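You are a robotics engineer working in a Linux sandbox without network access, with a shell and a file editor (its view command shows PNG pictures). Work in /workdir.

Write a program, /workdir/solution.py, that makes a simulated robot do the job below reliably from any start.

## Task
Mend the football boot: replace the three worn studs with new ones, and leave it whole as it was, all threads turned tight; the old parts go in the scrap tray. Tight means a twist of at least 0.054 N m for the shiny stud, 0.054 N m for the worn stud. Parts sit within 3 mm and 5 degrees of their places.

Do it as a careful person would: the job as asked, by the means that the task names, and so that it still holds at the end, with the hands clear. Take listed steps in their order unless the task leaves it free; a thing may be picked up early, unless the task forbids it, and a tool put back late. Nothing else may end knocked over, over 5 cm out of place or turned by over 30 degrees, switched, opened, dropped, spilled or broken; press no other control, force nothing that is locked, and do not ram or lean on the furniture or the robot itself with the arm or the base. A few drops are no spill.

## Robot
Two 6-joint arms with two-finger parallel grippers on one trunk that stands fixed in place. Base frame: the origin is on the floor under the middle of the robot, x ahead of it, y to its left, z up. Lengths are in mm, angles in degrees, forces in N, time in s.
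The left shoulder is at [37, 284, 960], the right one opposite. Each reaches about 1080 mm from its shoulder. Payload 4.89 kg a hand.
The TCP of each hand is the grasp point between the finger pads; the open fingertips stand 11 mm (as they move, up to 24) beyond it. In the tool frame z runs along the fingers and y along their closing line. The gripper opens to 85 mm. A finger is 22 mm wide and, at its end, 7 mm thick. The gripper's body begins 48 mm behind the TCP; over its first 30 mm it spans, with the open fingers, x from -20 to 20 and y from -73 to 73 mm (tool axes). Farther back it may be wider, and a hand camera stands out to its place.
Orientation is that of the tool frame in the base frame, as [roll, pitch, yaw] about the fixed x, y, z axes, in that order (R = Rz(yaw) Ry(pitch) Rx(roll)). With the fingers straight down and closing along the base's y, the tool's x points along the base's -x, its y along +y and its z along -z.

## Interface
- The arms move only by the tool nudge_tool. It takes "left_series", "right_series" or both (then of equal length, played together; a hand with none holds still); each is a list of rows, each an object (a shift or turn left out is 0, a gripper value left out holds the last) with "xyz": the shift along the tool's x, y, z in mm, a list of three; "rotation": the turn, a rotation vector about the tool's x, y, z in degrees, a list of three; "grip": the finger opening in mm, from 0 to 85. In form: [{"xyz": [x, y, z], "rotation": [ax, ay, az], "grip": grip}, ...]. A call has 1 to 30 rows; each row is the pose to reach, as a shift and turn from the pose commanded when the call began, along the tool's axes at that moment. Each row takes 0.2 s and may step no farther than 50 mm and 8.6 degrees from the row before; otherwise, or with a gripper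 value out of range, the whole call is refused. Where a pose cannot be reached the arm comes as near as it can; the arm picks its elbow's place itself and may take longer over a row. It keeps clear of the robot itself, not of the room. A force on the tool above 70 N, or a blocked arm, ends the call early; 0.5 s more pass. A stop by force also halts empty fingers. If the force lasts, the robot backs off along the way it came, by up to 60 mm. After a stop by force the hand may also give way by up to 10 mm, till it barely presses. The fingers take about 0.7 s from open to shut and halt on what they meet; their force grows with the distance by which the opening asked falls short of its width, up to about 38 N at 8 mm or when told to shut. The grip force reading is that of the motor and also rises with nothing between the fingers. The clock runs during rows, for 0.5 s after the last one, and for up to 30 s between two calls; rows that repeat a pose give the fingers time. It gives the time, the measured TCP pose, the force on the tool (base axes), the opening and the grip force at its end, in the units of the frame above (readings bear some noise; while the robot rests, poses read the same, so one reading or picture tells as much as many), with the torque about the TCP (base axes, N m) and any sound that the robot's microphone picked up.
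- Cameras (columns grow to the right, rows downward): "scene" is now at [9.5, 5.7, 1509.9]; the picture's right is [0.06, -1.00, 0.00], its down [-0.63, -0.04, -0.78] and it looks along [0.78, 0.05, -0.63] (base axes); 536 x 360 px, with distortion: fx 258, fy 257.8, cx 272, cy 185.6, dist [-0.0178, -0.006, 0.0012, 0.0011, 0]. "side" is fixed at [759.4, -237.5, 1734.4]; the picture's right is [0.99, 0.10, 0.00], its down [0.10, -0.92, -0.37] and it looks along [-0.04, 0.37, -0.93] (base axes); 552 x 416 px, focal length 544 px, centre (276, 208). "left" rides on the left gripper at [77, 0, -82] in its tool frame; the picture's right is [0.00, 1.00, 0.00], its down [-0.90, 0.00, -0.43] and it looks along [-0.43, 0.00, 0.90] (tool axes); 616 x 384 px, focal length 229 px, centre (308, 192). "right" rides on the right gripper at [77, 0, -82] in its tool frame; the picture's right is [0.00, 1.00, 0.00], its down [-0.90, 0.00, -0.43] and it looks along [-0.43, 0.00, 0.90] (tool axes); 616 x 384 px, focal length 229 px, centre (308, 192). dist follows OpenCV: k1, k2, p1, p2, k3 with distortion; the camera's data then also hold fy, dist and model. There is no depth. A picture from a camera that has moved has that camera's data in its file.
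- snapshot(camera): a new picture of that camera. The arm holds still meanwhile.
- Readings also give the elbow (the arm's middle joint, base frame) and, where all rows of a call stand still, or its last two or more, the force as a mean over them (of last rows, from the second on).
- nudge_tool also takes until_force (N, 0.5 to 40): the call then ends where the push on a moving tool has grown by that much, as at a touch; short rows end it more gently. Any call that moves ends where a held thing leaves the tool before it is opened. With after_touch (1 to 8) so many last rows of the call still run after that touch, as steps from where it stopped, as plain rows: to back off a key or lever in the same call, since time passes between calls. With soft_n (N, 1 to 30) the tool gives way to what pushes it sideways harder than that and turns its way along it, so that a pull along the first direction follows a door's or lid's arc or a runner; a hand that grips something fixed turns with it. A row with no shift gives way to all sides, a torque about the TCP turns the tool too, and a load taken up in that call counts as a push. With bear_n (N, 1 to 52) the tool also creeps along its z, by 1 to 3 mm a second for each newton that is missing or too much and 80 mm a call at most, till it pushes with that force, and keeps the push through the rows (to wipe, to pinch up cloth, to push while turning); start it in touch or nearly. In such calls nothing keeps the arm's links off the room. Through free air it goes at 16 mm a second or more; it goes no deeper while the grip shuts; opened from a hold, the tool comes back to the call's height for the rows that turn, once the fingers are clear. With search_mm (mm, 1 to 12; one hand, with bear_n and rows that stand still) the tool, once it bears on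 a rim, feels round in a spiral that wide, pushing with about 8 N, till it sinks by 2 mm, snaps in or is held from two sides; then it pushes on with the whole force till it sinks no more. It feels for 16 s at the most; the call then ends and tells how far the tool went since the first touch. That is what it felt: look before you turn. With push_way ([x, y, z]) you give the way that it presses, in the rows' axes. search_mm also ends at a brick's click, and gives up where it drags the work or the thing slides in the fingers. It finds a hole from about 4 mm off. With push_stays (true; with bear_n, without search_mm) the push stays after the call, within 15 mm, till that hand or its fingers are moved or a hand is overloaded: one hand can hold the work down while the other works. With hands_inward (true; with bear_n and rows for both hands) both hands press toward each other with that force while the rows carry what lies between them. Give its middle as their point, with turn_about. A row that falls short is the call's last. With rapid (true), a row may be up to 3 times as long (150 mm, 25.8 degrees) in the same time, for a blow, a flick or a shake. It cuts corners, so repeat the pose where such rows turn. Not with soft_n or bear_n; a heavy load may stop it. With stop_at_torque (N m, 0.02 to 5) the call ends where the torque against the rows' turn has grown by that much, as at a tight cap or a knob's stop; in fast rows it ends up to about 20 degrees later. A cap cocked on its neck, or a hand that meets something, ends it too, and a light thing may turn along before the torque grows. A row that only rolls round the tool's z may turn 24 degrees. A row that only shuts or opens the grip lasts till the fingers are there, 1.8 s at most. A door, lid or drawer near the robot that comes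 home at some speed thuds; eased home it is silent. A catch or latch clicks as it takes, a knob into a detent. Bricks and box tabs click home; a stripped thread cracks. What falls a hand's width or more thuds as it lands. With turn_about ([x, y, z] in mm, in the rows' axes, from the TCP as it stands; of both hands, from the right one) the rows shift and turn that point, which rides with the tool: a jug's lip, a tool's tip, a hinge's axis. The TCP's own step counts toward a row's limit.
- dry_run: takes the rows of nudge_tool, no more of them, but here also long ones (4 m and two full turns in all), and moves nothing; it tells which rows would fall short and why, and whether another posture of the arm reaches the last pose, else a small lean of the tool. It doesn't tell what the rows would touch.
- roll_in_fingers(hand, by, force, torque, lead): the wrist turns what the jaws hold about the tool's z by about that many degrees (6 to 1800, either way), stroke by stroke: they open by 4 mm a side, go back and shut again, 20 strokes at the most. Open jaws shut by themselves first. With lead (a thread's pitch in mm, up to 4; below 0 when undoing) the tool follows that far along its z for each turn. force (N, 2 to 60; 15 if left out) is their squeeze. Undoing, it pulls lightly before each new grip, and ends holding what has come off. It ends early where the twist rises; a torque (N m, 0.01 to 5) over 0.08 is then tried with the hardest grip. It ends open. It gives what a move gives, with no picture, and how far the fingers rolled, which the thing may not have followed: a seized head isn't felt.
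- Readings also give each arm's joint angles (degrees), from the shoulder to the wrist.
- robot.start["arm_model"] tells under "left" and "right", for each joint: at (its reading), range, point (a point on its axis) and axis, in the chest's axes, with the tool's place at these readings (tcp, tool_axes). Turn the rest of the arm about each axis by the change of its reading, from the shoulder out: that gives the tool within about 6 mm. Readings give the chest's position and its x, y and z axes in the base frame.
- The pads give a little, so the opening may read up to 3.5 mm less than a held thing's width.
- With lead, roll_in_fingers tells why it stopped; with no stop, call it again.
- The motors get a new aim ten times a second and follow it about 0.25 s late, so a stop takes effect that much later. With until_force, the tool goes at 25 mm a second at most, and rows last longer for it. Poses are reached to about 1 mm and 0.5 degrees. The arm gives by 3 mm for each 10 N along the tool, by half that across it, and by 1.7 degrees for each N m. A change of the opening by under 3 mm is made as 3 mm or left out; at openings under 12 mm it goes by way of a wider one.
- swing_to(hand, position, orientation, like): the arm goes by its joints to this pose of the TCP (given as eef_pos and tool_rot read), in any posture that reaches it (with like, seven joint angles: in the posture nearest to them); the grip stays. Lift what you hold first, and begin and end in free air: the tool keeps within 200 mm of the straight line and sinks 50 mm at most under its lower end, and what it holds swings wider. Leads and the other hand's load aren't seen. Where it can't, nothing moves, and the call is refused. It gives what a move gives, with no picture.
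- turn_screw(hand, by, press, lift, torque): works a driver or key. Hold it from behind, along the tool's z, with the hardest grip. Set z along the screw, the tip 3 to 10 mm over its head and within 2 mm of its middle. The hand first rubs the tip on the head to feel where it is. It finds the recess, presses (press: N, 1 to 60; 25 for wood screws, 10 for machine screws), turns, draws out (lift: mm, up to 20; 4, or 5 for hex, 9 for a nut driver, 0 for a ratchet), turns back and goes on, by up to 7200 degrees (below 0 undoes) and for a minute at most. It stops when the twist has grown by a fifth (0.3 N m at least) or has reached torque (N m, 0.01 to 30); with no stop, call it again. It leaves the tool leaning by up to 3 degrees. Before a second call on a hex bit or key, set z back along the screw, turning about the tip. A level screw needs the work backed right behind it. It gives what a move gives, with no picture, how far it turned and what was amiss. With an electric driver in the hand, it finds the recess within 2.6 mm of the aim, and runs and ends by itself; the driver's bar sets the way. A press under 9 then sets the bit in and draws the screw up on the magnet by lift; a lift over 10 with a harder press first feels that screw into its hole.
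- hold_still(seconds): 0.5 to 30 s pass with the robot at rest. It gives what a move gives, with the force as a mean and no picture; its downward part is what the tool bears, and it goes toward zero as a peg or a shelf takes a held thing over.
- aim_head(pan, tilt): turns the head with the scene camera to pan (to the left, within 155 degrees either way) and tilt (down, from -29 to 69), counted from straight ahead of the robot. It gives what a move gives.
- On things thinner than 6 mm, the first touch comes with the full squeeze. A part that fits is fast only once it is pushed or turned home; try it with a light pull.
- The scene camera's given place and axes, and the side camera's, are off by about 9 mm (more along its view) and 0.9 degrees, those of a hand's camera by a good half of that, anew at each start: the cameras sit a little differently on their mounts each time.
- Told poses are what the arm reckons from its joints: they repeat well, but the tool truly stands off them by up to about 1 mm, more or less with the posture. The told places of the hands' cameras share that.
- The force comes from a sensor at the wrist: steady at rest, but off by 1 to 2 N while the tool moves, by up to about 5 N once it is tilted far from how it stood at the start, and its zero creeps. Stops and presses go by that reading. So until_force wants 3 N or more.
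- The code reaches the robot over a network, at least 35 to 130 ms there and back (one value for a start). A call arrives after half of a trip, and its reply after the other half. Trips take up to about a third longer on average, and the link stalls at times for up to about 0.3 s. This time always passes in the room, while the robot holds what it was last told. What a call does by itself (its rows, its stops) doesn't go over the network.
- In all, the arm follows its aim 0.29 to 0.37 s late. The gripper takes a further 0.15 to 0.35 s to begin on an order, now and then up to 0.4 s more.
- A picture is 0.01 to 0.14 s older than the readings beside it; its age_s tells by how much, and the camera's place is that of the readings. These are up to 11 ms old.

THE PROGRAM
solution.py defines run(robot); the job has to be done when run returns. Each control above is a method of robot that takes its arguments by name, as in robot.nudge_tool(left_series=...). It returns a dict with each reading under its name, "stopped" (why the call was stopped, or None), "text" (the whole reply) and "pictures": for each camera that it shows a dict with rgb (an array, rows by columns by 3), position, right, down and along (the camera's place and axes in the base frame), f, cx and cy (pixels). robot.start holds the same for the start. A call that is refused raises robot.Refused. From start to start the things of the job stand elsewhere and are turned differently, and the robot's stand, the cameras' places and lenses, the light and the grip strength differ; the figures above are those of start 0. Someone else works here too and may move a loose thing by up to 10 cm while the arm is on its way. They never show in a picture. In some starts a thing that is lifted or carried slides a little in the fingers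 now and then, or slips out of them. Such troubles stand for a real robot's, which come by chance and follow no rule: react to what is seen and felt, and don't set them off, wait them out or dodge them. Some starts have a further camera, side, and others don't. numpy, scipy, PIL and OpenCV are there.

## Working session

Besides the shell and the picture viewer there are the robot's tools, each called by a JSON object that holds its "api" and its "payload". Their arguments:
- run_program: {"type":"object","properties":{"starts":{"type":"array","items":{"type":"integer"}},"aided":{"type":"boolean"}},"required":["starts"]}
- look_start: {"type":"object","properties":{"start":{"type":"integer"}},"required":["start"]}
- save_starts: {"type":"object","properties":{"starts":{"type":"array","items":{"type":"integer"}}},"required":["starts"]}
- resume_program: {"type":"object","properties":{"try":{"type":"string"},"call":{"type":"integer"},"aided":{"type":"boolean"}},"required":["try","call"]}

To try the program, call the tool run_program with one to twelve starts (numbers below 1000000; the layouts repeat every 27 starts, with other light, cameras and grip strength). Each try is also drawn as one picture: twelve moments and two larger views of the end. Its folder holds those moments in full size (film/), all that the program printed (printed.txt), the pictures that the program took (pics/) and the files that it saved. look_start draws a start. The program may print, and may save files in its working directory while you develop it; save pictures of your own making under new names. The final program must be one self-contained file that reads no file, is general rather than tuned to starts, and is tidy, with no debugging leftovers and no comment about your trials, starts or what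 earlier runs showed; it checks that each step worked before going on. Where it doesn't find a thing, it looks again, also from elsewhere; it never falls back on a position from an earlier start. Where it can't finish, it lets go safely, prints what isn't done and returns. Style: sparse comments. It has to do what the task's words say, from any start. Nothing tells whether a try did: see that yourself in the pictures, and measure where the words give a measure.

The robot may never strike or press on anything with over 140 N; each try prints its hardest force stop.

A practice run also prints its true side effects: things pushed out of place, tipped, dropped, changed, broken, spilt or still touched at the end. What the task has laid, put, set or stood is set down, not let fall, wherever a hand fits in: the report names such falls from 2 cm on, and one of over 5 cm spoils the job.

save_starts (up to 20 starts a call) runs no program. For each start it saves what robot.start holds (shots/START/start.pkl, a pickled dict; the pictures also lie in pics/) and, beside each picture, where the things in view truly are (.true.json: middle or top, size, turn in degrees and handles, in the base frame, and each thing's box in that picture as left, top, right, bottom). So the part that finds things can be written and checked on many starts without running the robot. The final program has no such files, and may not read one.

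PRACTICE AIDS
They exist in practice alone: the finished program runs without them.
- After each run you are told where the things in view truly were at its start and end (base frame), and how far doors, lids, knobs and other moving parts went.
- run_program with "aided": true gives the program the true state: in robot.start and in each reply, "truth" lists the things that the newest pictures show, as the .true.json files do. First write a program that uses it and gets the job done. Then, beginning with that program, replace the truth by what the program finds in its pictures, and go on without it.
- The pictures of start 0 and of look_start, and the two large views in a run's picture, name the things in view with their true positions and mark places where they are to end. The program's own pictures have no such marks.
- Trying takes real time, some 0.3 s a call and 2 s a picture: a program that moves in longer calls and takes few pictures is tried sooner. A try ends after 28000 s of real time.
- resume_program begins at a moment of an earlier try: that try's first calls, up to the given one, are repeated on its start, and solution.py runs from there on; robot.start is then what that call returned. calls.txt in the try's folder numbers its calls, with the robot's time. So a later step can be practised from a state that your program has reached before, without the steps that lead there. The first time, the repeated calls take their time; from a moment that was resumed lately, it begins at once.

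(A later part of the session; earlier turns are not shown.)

{"api": "run_program", "payload": {"starts": [0,1,2,3,4,5,6,7,8,9,10,11], "aided": true}}

```text
start 0: the program ran to its end; ended at 80 s after 49 calls; force stops 0; side effects: none; picture: runs/007_start0/film.png
truly, at the start (base frame, mm): shiny stud middle [826.0, -146.0, 749.0], turned -169.0 degrees; shiny stud middle [716.0, 35.0, 909.0], turned 0.0 degrees; shiny stud middle [831.0, -14.0, 909.0], turned 0.0 degrees; shiny stud middle [860.0, -143.0, 749.0], turned 176.0 degrees; shiny stud middle [819.0, -56.0, 751.0], turned 109.0 degrees; shiny stud middle [891.0, 41.0, 909.0], turned 0.0 degrees; worn stud middle [716.0, -6.0, 906.0], turned 0.0 degrees; worn stud middle [831.0, 44.0, 906.0], turned 0.0 degrees; worn stud middle [891.0, -13.0, 906.0], turned 0.0 degrees; scrap tray top [818.0, 155.0, 745.0], turned 0.0 degrees; navy cream jar middle [673.0, 263.0, 761.0], turned -90.0 degrees
truly, at the end (base frame, mm): shiny stud middle [826.0, -146.0, 749.0], turned -169.0 degrees; shiny stud middle [716.0, 35.0, 909.0], turned 0.0 degrees; shiny stud middle [831.0, -14.0, 909.0], turned 0.0 degrees; shiny stud middle [860.0, -143.0, 749.0], turned 176.0 degrees; shiny stud middle [819.0, -56.0, 751.0], turned 109.0 degrees; shiny stud middle [891.0, 41.0, 909.0], turned 0.0 degrees; worn stud middle [716.0, -6.0, 906.0], turned 0.0 degrees; worn stud middle [831.0, 44.0, 906.0], turned 0.0 degrees; worn stud middle [891.0, -13.0, 906.0], turned 0.0 degrees; scrap tray top [818.0, 155.0, 745.0], turned 0.0 degrees; brown cream jar middle [674.0, -236.0, 769.0], turned 0.0 degrees; football boot middle [818.0, 15.0, 822.0], turned 0.0 degrees; navy cream jar middle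 [673.0, 263.0, 761.0], turned -90.0 degrees; black cream jar middle [752.0, -236.0, 769.0], turned 0.0 degrees; shine brush middle [712.0, -313.0, 768.0], turned 0.0 degrees; stud rack middle [818.0, -105.0, 751.0], turned 0.0 degrees
16309.150150091267 [840.2245297   17.62099186 898.        ] 1.0396539790103305
wall 86.08701539039612 80.0

start 1: the program ran to its end; ended at 54 s after 33 calls; force stops 0; side effects: none; picture: runs/007_start1/film.png
truly, at the start (base frame, mm): shiny stud middle [903.0, -16.0, 749.0], turned 97.0 degrees; shiny stud middle [716.0, 135.0, 909.0], turned 0.0 degrees; shiny stud middle [831.0, 86.0, 909.0], turned 0.0 degrees; shiny stud middle [884.0, 44.0, 749.0], turned 79.0 degrees; shiny stud middle [732.0, 36.0, 749.0], turned 125.0 degrees; shiny stud middle [891.0, 141.0, 909.0], turned 0.0 degrees; worn stud middle [716.0, 94.0, 906.0], turned 0.0 degrees; worn stud middle [831.0, 144.0, 906.0], turned 0.0 degrees; worn stud middle [891.0, 87.0, 906.0], turned 0.0 degrees; scrap tray top [835.0, 258.0, 745.0], turned 0.0 degrees; brown cream jar middle [674.0, -136.0, 769.0], turned 0.0 degrees; shine brush middle [712.0, -213.0, 768.0], turned 0.0 degrees; black cream jar middle [752.0, -136.0, 769.0], turned 0.0 degrees; navy cream jar middle [673.0, 363.0, 761.0], turned -90.0 degrees; football boot middle [818.0, 115.0, 822.0], turned 0.0 degrees; thumb nut middle [658.0, -312.0, 747.0], turned -90.0 degrees
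truly, at the end (base frame, mm): shiny stud middle [903.0, -16.0, 749.0], turned 97.0 degrees; shiny stud middle [716.0, 135.0, 909.0], turned 0.0 degrees; shiny stud middle [831.0, 86.0, 909.0], turned 0.0 degrees; shiny stud middle [884.0, 44.0, 749.0], turned 79.0 degrees; shiny stud middle [732.0, 36.0, 749.0], turned 125.0 degrees; shiny stud middle [891.0, 141.0, 909.0], turned 0.0 degrees; worn stud middle [716.0, 94.0, 906.0], turned 0.0 degrees; worn stud middle [831.0, 144.0, 906.0], turned 0.0 degrees; worn stud middle [891.0, 87.0, 906.0], turned 0.0 degrees; scrap tray top [835.0, 258.0, 745.0], turned 0.0 degrees; brown cream jar middle [674.0, -136.0, 769.0], turned 0.0 degrees; football boot middle [818.0, 115.0, 822.0], turned 0.0 degrees; black cream jar middle [752.0, -136.0, 769.0], turned 0.0 degrees; shine brush middle [712.0, -213.0, 768.0], turned 0.0 degrees; stud rack middle [818.0, -5.0, 751.0], turned 0.0 degrees; dauber brush middle [818.0, -133.0, 787.0], turned -90.0 degrees
15919.341550446115 [791.6764763  108.34757775 898.        ] 1.443236719126664
wall 54.83196663856506 53.5

start 2: the program ran to its end; ended at 55 s after 33 calls; force stops 0; side effects: none; picture: runs/007_start2/film.png
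truly, at the start (base frame, mm): shiny stud middle [773.0, -105.0, 768.0], turned -90.0 degrees; shiny stud middle [716.0, 35.0, 909.0], turned 0.0 degrees; shiny stud middle [831.0, -14.0, 909.0], turned 0.0 degrees; shiny stud middle [887.0, -56.0, 751.0], turned 66.0 degrees; shiny stud middle [863.0, -105.0, 768.0], turned -90.0 degrees; shiny stud middle [891.0, 41.0, 909.0], turned 0.0 degrees; worn stud middle [716.0, -6.0, 906.0], turned 0.0 degrees; worn stud middle [831.0, 44.0, 906.0], turned 0.0 degrees; worn stud middle [891.0, -13.0, 906.0], turned 0.0 degrees; scrap tray top [818.0, 155.0, 745.0], turned 0.0 degrees; brown cream jar middle [674.0, -236.0, 769.0], turned 0.0 degrees; shine brush middle [712.0, -313.0, 768.0], turned 0.0 degrees; navy cream jar middle [673.0, 263.0, 761.0], turned -90.0 degrees; black cream jar middle [752.0, -236.0, 769.0], turned 0.0 degrees; thumb nut middle [658.0, -412.0, 747.0], turned -90.0 degrees; suede brush middle [783.0, 263.0, 760.0], turned -2.0 degrees
truly, at the end (base frame, mm): shiny stud middle [773.0, -105.0, 768.0], turned -90.0 degrees; shiny stud middle [716.0, 35.0, 909.0], turned 0.0 degrees; shiny stud middle [831.0, -14.0, 909.0], turned 0.0 degrees; shiny stud middle [887.0, -56.0, 751.0], turned 66.0 degrees; shiny stud middle [863.0, -105.0, 768.0], turned -90.0 degrees; shiny stud middle [891.0, 41.0, 909.0], turned 0.0 degrees; worn stud middle [716.0, -6.0, 906.0], turned 0.0 degrees; worn stud middle [831.0, 44.0, 906.0], turned 0.0 degrees; worn stud middle [891.0, -13.0, 906.0], turned 0.0 degrees; scrap tray top [818.0, 155.0, 745.0], turned 0.0 degrees; football boot middle [818.0, 15.0, 822.0], turned 0.0 degrees; brown cream jar middle [674.0, -236.0, 769.0], turned 0.0 degrees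; black cream jar middle [752.0, -236.0, 769.0], turned 0.0 degrees; stud rack middle [818.0, -105.0, 751.0], turned 0.0 degrees; shine brush middle [712.0, -313.0, 768.0], turned 0.0 degrees; dauber brush middle [818.0, -233.0, 787.0], turned -90.0 degrees
16951.564503867852 [804.49231635   8.67342679 898.        ] 1.613587713315834
wall 58.04981184005737 54.9

start 3: the program ran to its end; ended at 53 s after 33 calls; force stops 0; side effects: none; picture: runs/007_start3/film.png
truly, at the start (base frame, mm): shiny stud middle [896.0, -190.0, 749.0], turned -38.0 degrees; shiny stud middle [716.0, -15.0, 909.0], turned 0.0 degrees; shiny stud middle [831.0, -64.0, 909.0], turned 0.0 degrees; shiny stud middle [773.0, -194.0, 749.0], turned -38.0 degrees; shiny stud middle [875.0, -119.0, 749.0], turned 168.0 degrees; shiny stud middle [891.0, -9.0, 909.0], turned 0.0 degrees; worn stud middle [716.0, -56.0, 906.0], turned 0.0 degrees; worn stud middle [831.0, -6.0, 906.0], turned 0.0 degrees; worn stud middle [891.0, -63.0, 906.0], turned 0.0 degrees; scrap tray top [818.0, 105.0, 745.0], turned 0.0 degrees
truly, at the end (base frame, mm): shiny stud middle [896.0, -190.0, 749.0], turned -38.0 degrees; shiny stud middle [716.0, -15.0, 909.0], turned 0.0 degrees; shiny stud middle [831.0, -64.0, 909.0], turned 0.0 degrees; shiny stud middle [773.0, -194.0, 749.0], turned -38.0 degrees; shiny stud middle [875.0, -119.0, 749.0], turned 168.0 degrees; shiny stud middle [891.0, -9.0, 909.0], turned 0.0 degrees; worn stud middle [716.0, -56.0, 906.0], turned 0.0 degrees; worn stud middle [831.0, -6.0, 906.0], turned 0.0 degrees; worn stud middle [891.0, -63.0, 906.0], turned 0.0 degrees; scrap tray top [818.0, 105.0, 745.0], turned 0.0 degrees; football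 boot middle [818.0, -35.0, 822.0], turned 0.0 degrees; brown cream jar middle [674.0, -286.0, 769.0], turned 0.0 degrees; black cream jar middle [752.0, -286.0, 769.0], turned 0.0 degrees; stud rack middle [818.0, -155.0, 751.0], turned 0.0 degrees; dauber brush middle [818.0, -283.0, 787.0], turned -90.0 degrees; shine brush middle [712.0, -363.0, 768.0], turned 0.0 degrees
truly, parts that move: brown carton back bottom flap turns from 90 (shut) to 0 (open) degrees: 0 at the start, 0 to 0 on the way, 0 at the end
13781.440378310766 [812.1306646  -24.53735253 898.        ] 1.6967729837744734
wall 48.86713886260986 52.5

start 4: the program ran to its end; ended at 54 s after 33 calls; force stops 0; side effects: none; picture: runs/007_start4/film.png
truly, at the start (base frame, mm): shiny stud middle [784.0, -247.0, 749.0], turned -54.0 degrees; shiny stud middle [716.0, -65.0, 909.0], turned 0.0 degrees; shiny stud middle [831.0, -114.0, 909.0], turned 0.0 degrees; shiny stud middle [903.0, -176.0, 749.0], turned 94.0 degrees; shiny stud middle [901.0, -217.0, 749.0], turned -74.0 degrees; shiny stud middle [891.0, -59.0, 909.0], turned 0.0 degrees; worn stud middle [716.0, -106.0, 906.0], turned 0.0 degrees; worn stud middle [831.0, -56.0, 906.0], turned 0.0 degrees; worn stud middle [891.0, -113.0, 906.0], turned 0.0 degrees; scrap tray top [794.0, 65.0, 745.0], turned 0.0 degrees; navy cream jar middle [673.0, 163.0, 761.0], turned -90.0 degrees; brown carton right bottom flap middle [683.0, 305.0, 745.0], turned to -0.0 degrees (shut 90.0, open 0.0); brown carton back bottom flap middle [679.0, 340.0, 752.0], turned to 0.0 degrees (shut 90.0, open 0.0); suede brush middle [783.0, 163.0, 760.0], turned -2.0 degrees; brown carton right wall middle [773.0, 305.0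, 745.0], turned to 2.0 degrees (shut 90.0, open 0.0); brown carton back wall middle [773.0, 340.0, 752.0], turned to 178.0 degrees (shut 90.0, open 0.0)
truly, at the end (base frame, mm): shiny stud middle [784.0, -247.0, 749.0], turned -54.0 degrees; shiny stud middle [716.0, -65.0, 909.0], turned 0.0 degrees; shiny stud middle [831.0, -114.0, 909.0], turned 0.0 degrees; shiny stud middle [903.0, -176.0, 749.0], turned 94.0 degrees; shiny stud middle [901.0, -217.0, 749.0], turned -74.0 degrees; shiny stud middle [891.0, -59.0, 909.0], turned 0.0 degrees; worn stud middle [716.0, -106.0, 906.0], turned 0.0 degrees; worn stud middle [831.0, -56.0, 906.0], turned 0.0 degrees; worn stud middle [891.0, -113.0, 906.0], turned 0.0 degrees; scrap tray top [794.0, 65.0, 745.0], turned 0.0 degrees; football boot middle [818.0, -85.0, 822.0], turned 0.0 degrees; brown cream jar middle [674.0, -336.0, 769.0], turned 0.0 degrees; black cream jar middle [752.0, -336.0, 769.0], turned 0.0 degrees; stud rack middle [818.0, -205.0, 751.0], turned 0.0 degrees; dauber brush middle [818.0, -333.0, 787.0], turned -90.0 degrees; shine brush middle [712.0, -413.0, 768.0], turned 0.0 degrees
truly, parts that move: brown carton right bottom flap turns from 90 (shut) to 0 (open) degrees: -0 at the start, -0 to -0 on the way, -0 at the end; brown carton back bottom flap turns from 90 (shut) to 0 (open) degrees: 0 at the start, 0 to 0 on the way, 0 at the end; brown carton right wall turns from 90 (shut) to 0 (open) degrees: 2 at the start, 2 to 2 on the way, 2 at the end; brown carton back wall turns from 90 (shut) to 0 (open) degrees: 178 at the start, 178 to 178 on the way, 178 at the end
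17711.735462508048 [831.64417449 -87.33591591 898.        ] 0.68182794305531
wall 48.820170402526855 54.4

start 5: the program ran to its end; ended at 55 s after 33 calls; force stops 0; side effects: none; picture: runs/007_start5/film.png
truly, at the start (base frame, mm): shiny stud middle [781.0, -245.0, 749.0], turned -176.0 degrees; shiny stud middle [716.0, -65.0, 909.0], turned 0.0 degrees; shiny stud middle [831.0, -114.0, 909.0], turned 0.0 degrees; shiny stud middle [794.0, -164.0, 749.0], turned -116.0 degrees; shiny stud middle [852.0, -246.0, 749.0], turned -122.0 degrees; shiny stud middle [891.0, -59.0, 909.0], turned 0.0 degrees; worn stud middle [716.0, -106.0, 906.0], turned 0.0 degrees; worn stud middle [831.0, -56.0, 906.0], turned 0.0 degrees; worn stud middle [891.0, -113.0, 906.0], turned 0.0 degrees; scrap tray top [818.0, 55.0, 745.0], turned 0.0 degrees; navy cream jar middle [673.0, 163.0, 761.0], turned -90.0 degrees; brown carton right bottom flap middle [683.0, 305.0, 745.0], turned to -0.0 degrees (shut 90.0, open 0.0); brown carton back bottom flap middle [679.0, 340.0, 752.0], turned to 0.0 degrees (shut 90.0, open 0.0); suede brush middle [783.0, 163.0, 760.0], turned -2.0 degrees; brown cream jar middle [674.0, -336.0, 769.0], turned 0.0 degrees
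truly, at the end (base frame, mm): shiny stud middle [781.0, -245.0, 749.0], turned -176.0 degrees; shiny stud middle [716.0, -65.0, 909.0], turned 0.0 degrees; shiny stud middle [831.0, -114.0, 909.0], turned 0.0 degrees; shiny stud middle [794.0, -164.0, 749.0], turned -116.0 degrees; shiny stud middle [852.0, -246.0, 749.0], turned -122.0 degrees; shiny stud middle [891.0, -59.0, 909.0], turned 0.0 degrees; worn stud middle [716.0, -106.0, 906.0], turned 0.0 degrees; worn stud middle [831.0, -56.0, 906.0], turned 0.0 degrees; worn stud middle [891.0, -113.0, 906.0], turned 0.0 degrees; scrap tray top [818.0, 55.0, 745.0], turned 0.0 degrees; football boot middle [818.0, -85.0, 822.0], turned 0.0 degrees; brown cream jar middle [674.0, -336.0, 769.0], turned 0.0 degrees; black cream jar middle [752.0, -336.0, 769.0], turned 0.0 degrees; stud rack middle [818.0, -205.0, 751.0], turned 0.0 degrees; shine brush middle [712.0, -413.0, 768.0], turned 0.0 degrees; dauber brush middle [818.0, -333.0, 787.0], turned -90.0 degrees
truly, parts that move: brown carton right bottom flap turns from 90 (shut) to 0 (open) degrees: -0 at the start, -0 to -0 on the way, -0 at the end; brown carton back bottom flap turns from 90 (shut) to 0 (open) degrees: 0 at the start, 0 to 0 on the way, 0 at the end
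16302.544436838012 [798.01256796 -85.75233431 898.        ] 1.246251950065012
wall 55.126901626586914 55.0

start 6: the program ran to its end; ended at 55 s after 33 calls; force stops 0; side effects: none; picture: runs/007_start6/film.png
truly, at the start (base frame, mm): shiny stud middle [904.0, -141.0, 749.0], turned -50.0 degrees; shiny stud middle [716.0, 35.0, 909.0], turned 0.0 degrees; shiny stud middle [831.0, -14.0, 909.0], turned 0.0 degrees; shiny stud middle [818.0, -105.0, 768.0], turned -90.0 degrees; shiny stud middle [899.0, -73.0, 749.0], turned -27.0 degrees; shiny stud middle [891.0, 41.0, 909.0], turned 0.0 degrees; worn stud middle [716.0, -6.0, 906.0], turned 0.0 degrees; worn stud middle [831.0, 44.0, 906.0], turned 0.0 degrees; worn stud middle [891.0, -13.0, 906.0], turned 0.0 degrees; scrap tray top [847.0, 160.0, 745.0], turned 1.0 degrees; brown cream jar middle [674.0, -236.0, 769.0], turned 0.0 degrees; navy cream jar middle [673.0, 263.0, 761.0], turned -90.0 degrees; shine brush middle [712.0, -313.0, 768.0], turned 0.0 degrees
truly, at the end (base frame, mm): shiny stud middle [904.0, -141.0, 749.0], turned -50.0 degrees; shiny stud middle [716.0, 35.0, 909.0], turned 0.0 degrees; shiny stud middle [831.0, -14.0, 909.0], turned 0.0 degrees; shiny stud middle [818.0, -105.0, 768.0], turned -90.0 degrees; shiny stud middle [899.0, -73.0, 749.0], turned -27.0 degrees; shiny stud middle [891.0, 41.0, 909.0], turned 0.0 degrees; worn stud middle [716.0, -6.0, 906.0], turned 0.0 degrees; worn stud middle [831.0, 44.0, 906.0], turned 0.0 degrees; worn stud middle [891.0, -13.0, 906.0], turned 0.0 degrees; scrap tray top [847.0, 160.0, 745.0], turned 1.0 degrees; football boot middle [818.0, 15.0, 822.0], turned 0.0 degrees; brown cream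 jar middle [674.0, -236.0, 769.0], turned 0.0 degrees; black cream jar middle [752.0, -236.0, 769.0], turned 0.0 degrees; stud rack middle [818.0, -105.0, 751.0], turned 0.0 degrees; dauber brush middle [818.0, -233.0, 787.0], turned -90.0 degrees; shine brush middle [712.0, -313.0, 768.0], turned 0.0 degrees
truly, parts that move: brown carton back bottom flap turns from 90 (shut) to 0 (open) degrees: 0 at the start, 0 to 0 on the way, 0 at the end
16218.72856403298 [826.77519475  17.72152938 898.        ] 2.118181221028158
wall 49.68516969680786 55.1

start 7: the program ran to its end; ended at 53 s after 33 calls; force stops 0; side effects: none; picture: runs/007_start7/film.png
truly, at the start (base frame, mm): shiny stud middle [740.0, -232.0, 749.0], turned -32.0 degrees; shiny stud middle [716.0, -65.0, 909.0], turned 0.0 degrees; shiny stud middle [831.0, -114.0, 909.0], turned 0.0 degrees; shiny stud middle [878.0, -233.0, 749.0], turned -91.0 degrees; shiny stud middle [790.0, -241.0, 749.0], turned -64.0 degrees; shiny stud middle [891.0, -59.0, 909.0], turned 0.0 degrees; worn stud middle [716.0, -106.0, 906.0], turned 0.0 degrees; worn stud middle [831.0, -56.0, 906.0], turned 0.0 degrees; worn stud middle [891.0, -113.0, 906.0], turned 0.0 degrees; scrap tray top [838.0, 64.0, 745.0], turned -2.0 degrees; navy cream jar middle [673.0, 163.0, 761.0], turned -90.0 degrees; brown cream jar middle [674.0, -336.0, 769.0], turned 0.0 degrees; football boot middle [818.0, -85.0, 822.0], turned 0.0 degrees; suede brush middle [783.0, 163.0, 760.0], turned -2.0 degrees; black cream jar middle [752.0, -336.0, 769.0], turned 0.0 degrees; shine brush middle [712.0, -413.0, 768.0], turned 0.0 degrees
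truly, at the end (base frame, mm): shiny stud middle [740.0, -232.0, 749.0], turned -32.0 degrees; shiny stud middle [716.0, -65.0, 909.0], turned 0.0 degrees; shiny stud middle [831.0, -114.0, 909.0], turned 0.0 degrees; shiny stud middle [878.0, -233.0, 749.0], turned -91.0 degrees; shiny stud middle [790.0, -241.0, 749.0], turned -64.0 degrees; shiny stud middle [891.0, -59.0, 909.0], turned 0.0 degrees; worn stud middle [716.0, -106.0, 906.0], turned 0.0 degrees; worn stud middle [831.0, -56.0, 906.0], turned 0.0 degrees; worn stud middle [891.0, -113.0, 906.0], turned 0.0 degrees; scrap tray top [838.0, 64.0, 745.0], turned -2.0 degrees; football boot middle [818.0, -85.0, 822.0], turned 0.0 degrees; brown cream jar middle [674.0, -336.0, 769.0], turned 0.0 degrees; black cream jar middle [752.0, -336.0, 769.0], turned 0.0 degrees; shine brush middle [712.0, -413.0, 768.0], turned 0.0 degrees; stud rack middle [821.0, -197.0, 751.0], turned 5.0 degrees; dauber brush middle [818.0, -333.0, 787.0], turned -90.0 degrees
truly, parts that move: brown carton back bottom flap turns from 90 (shut) to 0 (open) degrees: 0 at the start, 0 to 0 on the way, 0 at the end
15153.740354558104 [786.29763959 -83.78554626 898.        ] 0.5935103929963214
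wall 57.32890748977661 53.2

start 8: the program ran to its end; ended at 53 s after 33 calls; force stops 0; side effects: none; picture: runs/007_start8/film.png
truly, at the start (base frame, mm): shiny stud middle [733.0, -83.0, 749.0], turned 100.0 degrees; shiny stud middle [716.0, 35.0, 909.0], turned 0.0 degrees; shiny stud middle [831.0, -14.0, 909.0], turned 0.0 degrees; shiny stud middle [881.0, -68.0, 750.0], turned -87.0 degrees; shiny stud middle [863.0, -105.0, 768.0], turned -90.0 degrees; shiny stud middle [891.0, 41.0, 909.0], turned 0.0 degrees; worn stud middle [716.0, -6.0, 906.0], turned 0.0 degrees; worn stud middle [831.0, 44.0, 906.0], turned 0.0 degrees; worn stud middle [891.0, -13.0, 906.0], turned 0.0 degrees; scrap tray top [843.0, 159.0, 745.0], turned -4.0 degrees; navy cream jar middle [673.0, 263.0, 761.0], turned -90.0 degrees; shine brush middle [712.0, -313.0, 768.0], turned 0.0 degrees; brown cream jar middle [674.0, -236.0, 769.0], turned 0.0 degrees; thumb nut middle [658.0, -412.0, 747.0], turned -90.0 degrees; suede brush middle [783.0, 263.0, 760.0], turned -2.0 degrees; black cream jar middle [752.0, -236.0, 769.0], turned 0.0 degrees
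truly, at the end (base frame, mm): shiny stud middle [733.0, -83.0, 749.0], turned 100.0 degrees; shiny stud middle [716.0, 35.0, 909.0], turned 0.0 degrees; shiny stud middle [831.0, -14.0, 909.0], turned 0.0 degrees; shiny stud middle [881.0, -68.0, 750.0], turned -87.0 degrees; shiny stud middle [863.0, -105.0, 768.0], turned -90.0 degrees; shiny stud middle [891.0, 41.0, 909.0], turned 0.0 degrees; worn stud middle [716.0, -6.0, 906.0], turned 0.0 degrees; worn stud middle [831.0, 44.0, 906.0], turned 0.0 degrees; worn stud middle [891.0, -13.0, 906.0], turned 0.0 degrees; scrap tray top [843.0, 159.0, 745.0], turned -4.0 degrees; football boot middle [818.0, 15.0, 822.0], turned 0.0 degrees; brown cream jar middle [674.0, -236.0, 769.0], turned 0.0 degrees; black cream jar middle [752.0, -236.0, 769.0], turned 0.0 degrees; stud rack middle [818.0, -105.0, 751.0], turned 0.0 degrees; dauber brush middle [818.0, -233.0, 787.0], turned -90.0 degrees; shine brush middle [712.0, -313.0, 768.0], turned 0.0 degrees
15355.638531998617 [803.67231247  16.34902777 898.        ] 2.9212499203604683
wall 54.75046682357788 53.4

start 9: the program ran to its end; ended at 53 s after 33 calls; force stops 0; side effects: none; picture: runs/007_start9/film.png
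truly, at the start (base frame, mm): shiny stud middle [775.0, -143.0, 749.0], turned 71.0 degrees; shiny stud middle [716.0, 35.0, 909.0], turned 0.0 degrees; shiny stud middle [831.0, -14.0, 909.0], turned 0.0 degrees; shiny stud middle [730.0, -117.0, 749.0], turned -38.0 degrees; shiny stud middle [827.0, -66.0, 749.0], turned 57.0 degrees; shiny stud middle [891.0, 41.0, 909.0], turned 0.0 degrees; worn stud middle [716.0, -6.0, 906.0], turned 0.0 degrees; worn stud middle [831.0, 44.0, 906.0], turned 0.0 degrees; worn stud middle [891.0, -13.0, 906.0], turned 0.0 degrees; scrap tray top [844.0, 155.0, 745.0], turned 1.0 degrees; navy cream jar middle [673.0, 263.0, 761.0], turned -90.0 degrees; brown carton right bottom flap middle [683.0, 405.0, 745.0], turned to -0.0 degrees (shut 90.0, open 0.0); brown carton back bottom flap middle [679.0, 440.0, 752.0], turned to 0.0 degrees (shut 90.0, open 0.0); suede brush middle [783.0, 263.0, 760.0], turned -2.0 degrees; brown cream jar middle [674.0, -236.0, 769.0], turned 0.0 degrees
truly, at the end (base frame, mm): shiny stud middle [775.0, -143.0, 749.0], turned 71.0 degrees; shiny stud middle [716.0, 35.0, 909.0], turned 0.0 degrees; shiny stud middle [831.0, -14.0, 909.0], turned 0.0 degrees; shiny stud middle [730.0, -117.0, 749.0], turned -38.0 degrees; shiny stud middle [827.0, -66.0, 749.0], turned 57.0 degrees; shiny stud middle [891.0, 41.0, 909.0], turned 0.0 degrees; worn stud middle [716.0, -6.0, 906.0], turned 0.0 degrees; worn stud middle [831.0, 44.0, 906.0], turned 0.0 degrees; worn stud middle [891.0, -13.0, 906.0], turned 0.0 degrees; scrap tray top [844.0, 155.0, 745.0], turned 1.0 degrees; football boot middle [818.0, 15.0, 822.0], turned 0.0 degrees; brown cream jar middle [674.0, -236.0, 769.0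], turned 0.0 degrees; black cream jar middle [752.0, -236.0, 769.0], turned 0.0 degrees; stud rack middle [818.0, -105.0, 751.0], turned 0.0 degrees; dauber brush middle [818.0, -233.0, 787.0], turned -90.0 degrees; shine brush middle [712.0, -313.0, 768.0], turned 0.0 degrees
truly, parts that move: brown carton right bottom flap turns from 90 (shut) to 0 (open) degrees: -0 at the start, -0 to -0 on the way, -0 at the end; brown carton back bottom flap turns from 90 (shut) to 0 (open) degrees: 0 at the start, 0 to 0 on the way, 0 at the end
16347.069546940935 [803.51313957  19.8071345  898.        ] 1.9573064967218194
wall 56.48412895202637 53.0

start 10: the program ran to its end; ended at 55 s after 33 calls; force stops 0; side effects: none; picture: runs/007_start10/film.png
truly, at the start (base frame, mm): shiny stud middle [884.0, -126.0, 752.0], turned -84.0 degrees; shiny stud middle [716.0, 35.0, 909.0], turned 0.0 degrees; shiny stud middle [831.0, -14.0, 909.0], turned 0.0 degrees; shiny stud middle [814.0, -149.0, 749.0], turned -68.0 degrees; shiny stud middle [759.0, -137.0, 749.0], turned 29.0 degrees; shiny stud middle [891.0, 41.0, 909.0], turned 0.0 degrees; worn stud middle [716.0, -6.0, 906.0], turned 0.0 degrees; worn stud middle [831.0, 44.0, 906.0], turned 0.0 degrees; worn stud middle [891.0, -13.0, 906.0], turned 0.0 degrees; scrap tray top [818.0, 155.0, 745.0], turned 0.0 degrees; shine brush middle [712.0, -313.0, 768.0], turned 0.0 degrees; brown cream jar middle [674.0, -236.0, 769.0], turned 0.0 degrees; black cream jar middle [752.0, -236.0, 769.0], turned 0.0 degrees; dauber brush middle [818.0, -313.0, 787.0], turned -90.0 degrees; navy cream jar middle [673.0, 263.0, 761.0], turned -90.0 degrees; thumb nut middle [658.0, -412.0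, 747.0], turned -90.0 degrees
truly, at the end (base frame, mm): shiny stud middle [884.0, -126.0, 752.0], turned -84.0 degrees; shiny stud middle [716.0, 35.0, 909.0], turned 0.0 degrees; shiny stud middle [831.0, -14.0, 909.0], turned 0.0 degrees; shiny stud middle [814.0, -149.0, 749.0], turned -68.0 degrees; shiny stud middle [759.0, -137.0, 749.0], turned 29.0 degrees; shiny stud middle [891.0, 41.0, 909.0], turned 0.0 degrees; worn stud middle [716.0, -6.0, 906.0], turned 0.0 degrees; worn stud middle [831.0, 44.0, 906.0], turned 0.0 degrees; worn stud middle [891.0, -13.0, 906.0], turned 0.0 degrees; scrap tray top [818.0, 155.0, 745.0], turned 0.0 degrees; football boot middle [818.0, 15.0, 822.0], turned 0.0 degrees; brown cream jar middle [674.0, -236.0, 769.0], turned 0.0 degrees; black cream jar middle [752.0, -236.0, 769.0], turned 0.0 degrees; stud rack middle [818.0, -93.0, 751.0], turned 3.0 degrees; shine brush middle [712.0, -313.0, 768.0], turned 0.0 degrees; dauber brush middle [818.0, -233.0, 787.0], turned -90.0 degrees
17934.517543289832 [799.53432089  14.58244651 898.        ] 0.055831212201161655
wall 49.361990451812744 55.0

start 11: the program ran to its end; ended at 55 s after 33 calls; force stops 0; side effects: none; picture: runs/007_start11/film.png
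truly, at the start (base frame, mm): shiny stud middle [853.0, -42.0, 750.0], turned -61.0 degrees; shiny stud middle [716.0, 135.0, 909.0], turned 0.0 degrees; shiny stud middle [831.0, 86.0, 909.0], turned 0.0 degrees; shiny stud middle [827.0, 35.0, 749.0], turned 43.0 degrees; shiny stud middle [901.0, -2.0, 749.0], turned -92.0 degrees; shiny stud middle [891.0, 141.0, 909.0], turned 0.0 degrees; worn stud middle [716.0, 94.0, 906.0], turned 0.0 degrees; worn stud middle [831.0, 144.0, 906.0], turned 0.0 degrees; worn stud middle [891.0, 87.0, 906.0], turned 0.0 degrees; scrap tray top [818.0, 255.0, 745.0], turned 0.0 degrees; navy cream jar middle [673.0, 363.0, 761.0], turned -90.0 degrees; suede brush middle [783.0, 363.0, 760.0], turned -2.0 degrees; brown carton right bottom flap middle [683.0, 505.0, 745.0], turned to -0.0 degrees (shut 90.0, open 0.0); brown carton back bottom flap middle [679.0, 540.0, 752.0], turned to 0.0 degrees (shut 90.0, open 0.0); football boot middle [818.0, 115.0, 822.0], turned 0.0 degrees
truly, at the end (base frame, mm): shiny stud middle [853.0, -42.0, 750.0], turned -61.0 degrees; shiny stud middle [716.0, 135.0, 909.0], turned 0.0 degrees; shiny stud middle [831.0, 86.0, 909.0], turned 0.0 degrees; shiny stud middle [827.0, 35.0, 749.0], turned 43.0 degrees; shiny stud middle [901.0, -2.0, 749.0], turned -92.0 degrees; shiny stud middle [891.0, 141.0, 909.0], turned 0.0 degrees; worn stud middle [716.0, 94.0, 906.0], turned 0.0 degrees; worn stud middle [831.0, 144.0, 906.0], turned 0.0 degrees; worn stud middle [891.0, 87.0, 906.0], turned 0.0 degrees; scrap tray top [818.0, 255.0, 745.0], turned 0.0 degrees; football boot middle [818.0, 115.0, 822.0], turned 0.0 degrees; brown cream jar middle [674.0, -136.0, 769.0], turned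 0.0 degrees; black cream jar middle [752.0, -136.0, 769.0], turned 0.0 degrees; dauber brush middle [818.0, -133.0, 787.0], turned -90.0 degrees; stud rack middle [818.0, -5.0, 751.0], turned 0.0 degrees; shine brush middle [712.0, -213.0, 768.0], turned 0.0 degrees
truly, parts that move: brown carton right bottom flap turns from 90 (shut) to 0 (open) degrees: -0 at the start, -0 to -0 on the way, -0 at the end; brown carton back bottom flap turns from 90 (shut) to 0 (open) degrees: 0 at the start, 0 to 0 on the way, 0 at the end
17254.531337311375 [821.59963977  97.691285   898.        ] 1.8079824084731075
wall 56.93252873420715 54.7
```

```bash
cd /workdir && ls runs; ls -la --time-style=full-iso runs/*/log.pkl
```

```text
003_start0
004_start0
005_start0
006_start0
007_start0
007_start1
007_start10
007_start11
007_start2
007_start3
007_start4
007_start5
007_start6
007_start7
007_start8
007_start9
-rw-r--r-- 1 agent agent  9259420 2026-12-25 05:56:02.937931768 +0000 runs/003_start0/log.pkl
-rw-r--r-- 1 agent agent  6427346 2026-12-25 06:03:40.053981601 +0000 runs/004_start0/log.pkl
-rw-r--r-- 1 agent agent  9998148 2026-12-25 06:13:12.269969390 +0000 runs/005_start0/log.pkl
-rw-r--r-- 1 agent agent  3570667 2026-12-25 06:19:19.561061362 +0000 runs/006_start0/log.pkl
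-rw-r--r-- 1 agent agent 13568538 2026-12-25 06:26:55.713999486 +0000 runs/007_start0/log.pkl
-rw-r--r-- 1 agent agent 10711906 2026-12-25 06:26:51.745999341 +0000 runs/007_start1/log.pkl
-rw-r--r-- 1 agent agent 10711941 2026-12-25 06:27:23.434000499 +0000 runs/007_start10/log.pkl
-rw-r--r-- 1 agent agent 10711924 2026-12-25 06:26:25.202634901 +0000 runs/007_start11/log.pkl
-rw-r--r-- 1 agent agent 10711975 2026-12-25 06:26:25.917998397 +0000 runs/007_start2/log.pkl
-rw-r--r-- 1 agent agent 10711982 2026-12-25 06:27:19.550000357 +0000 runs/007_start3/log.pkl
-rw-r--r-- 1 agent agent 10711996 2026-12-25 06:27:21.802000439 +0000 runs/007_start4/log.pkl
-rw-r--r-- 1 agent agent 10711982 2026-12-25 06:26:50.005999277 +0000 runs/007_start5/log.pkl
-rw-r--r-- 1 agent agent 10711921 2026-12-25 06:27:23.498000501 +0000 runs/007_start6/log.pkl
-rw-r--r-- 1 agent agent 10712039 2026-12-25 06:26:58.015250556 +0000 runs/007_start7/log.pkl
-rw-r--r-- 1 agent agent 10711959 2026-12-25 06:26:51.439044458 +0000 runs/007_start8/log.pkl
-rw-r--r-- 1 agent agent 10711955 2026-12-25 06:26:23.612380806 +0000 runs/007_start9/log.pkl
```

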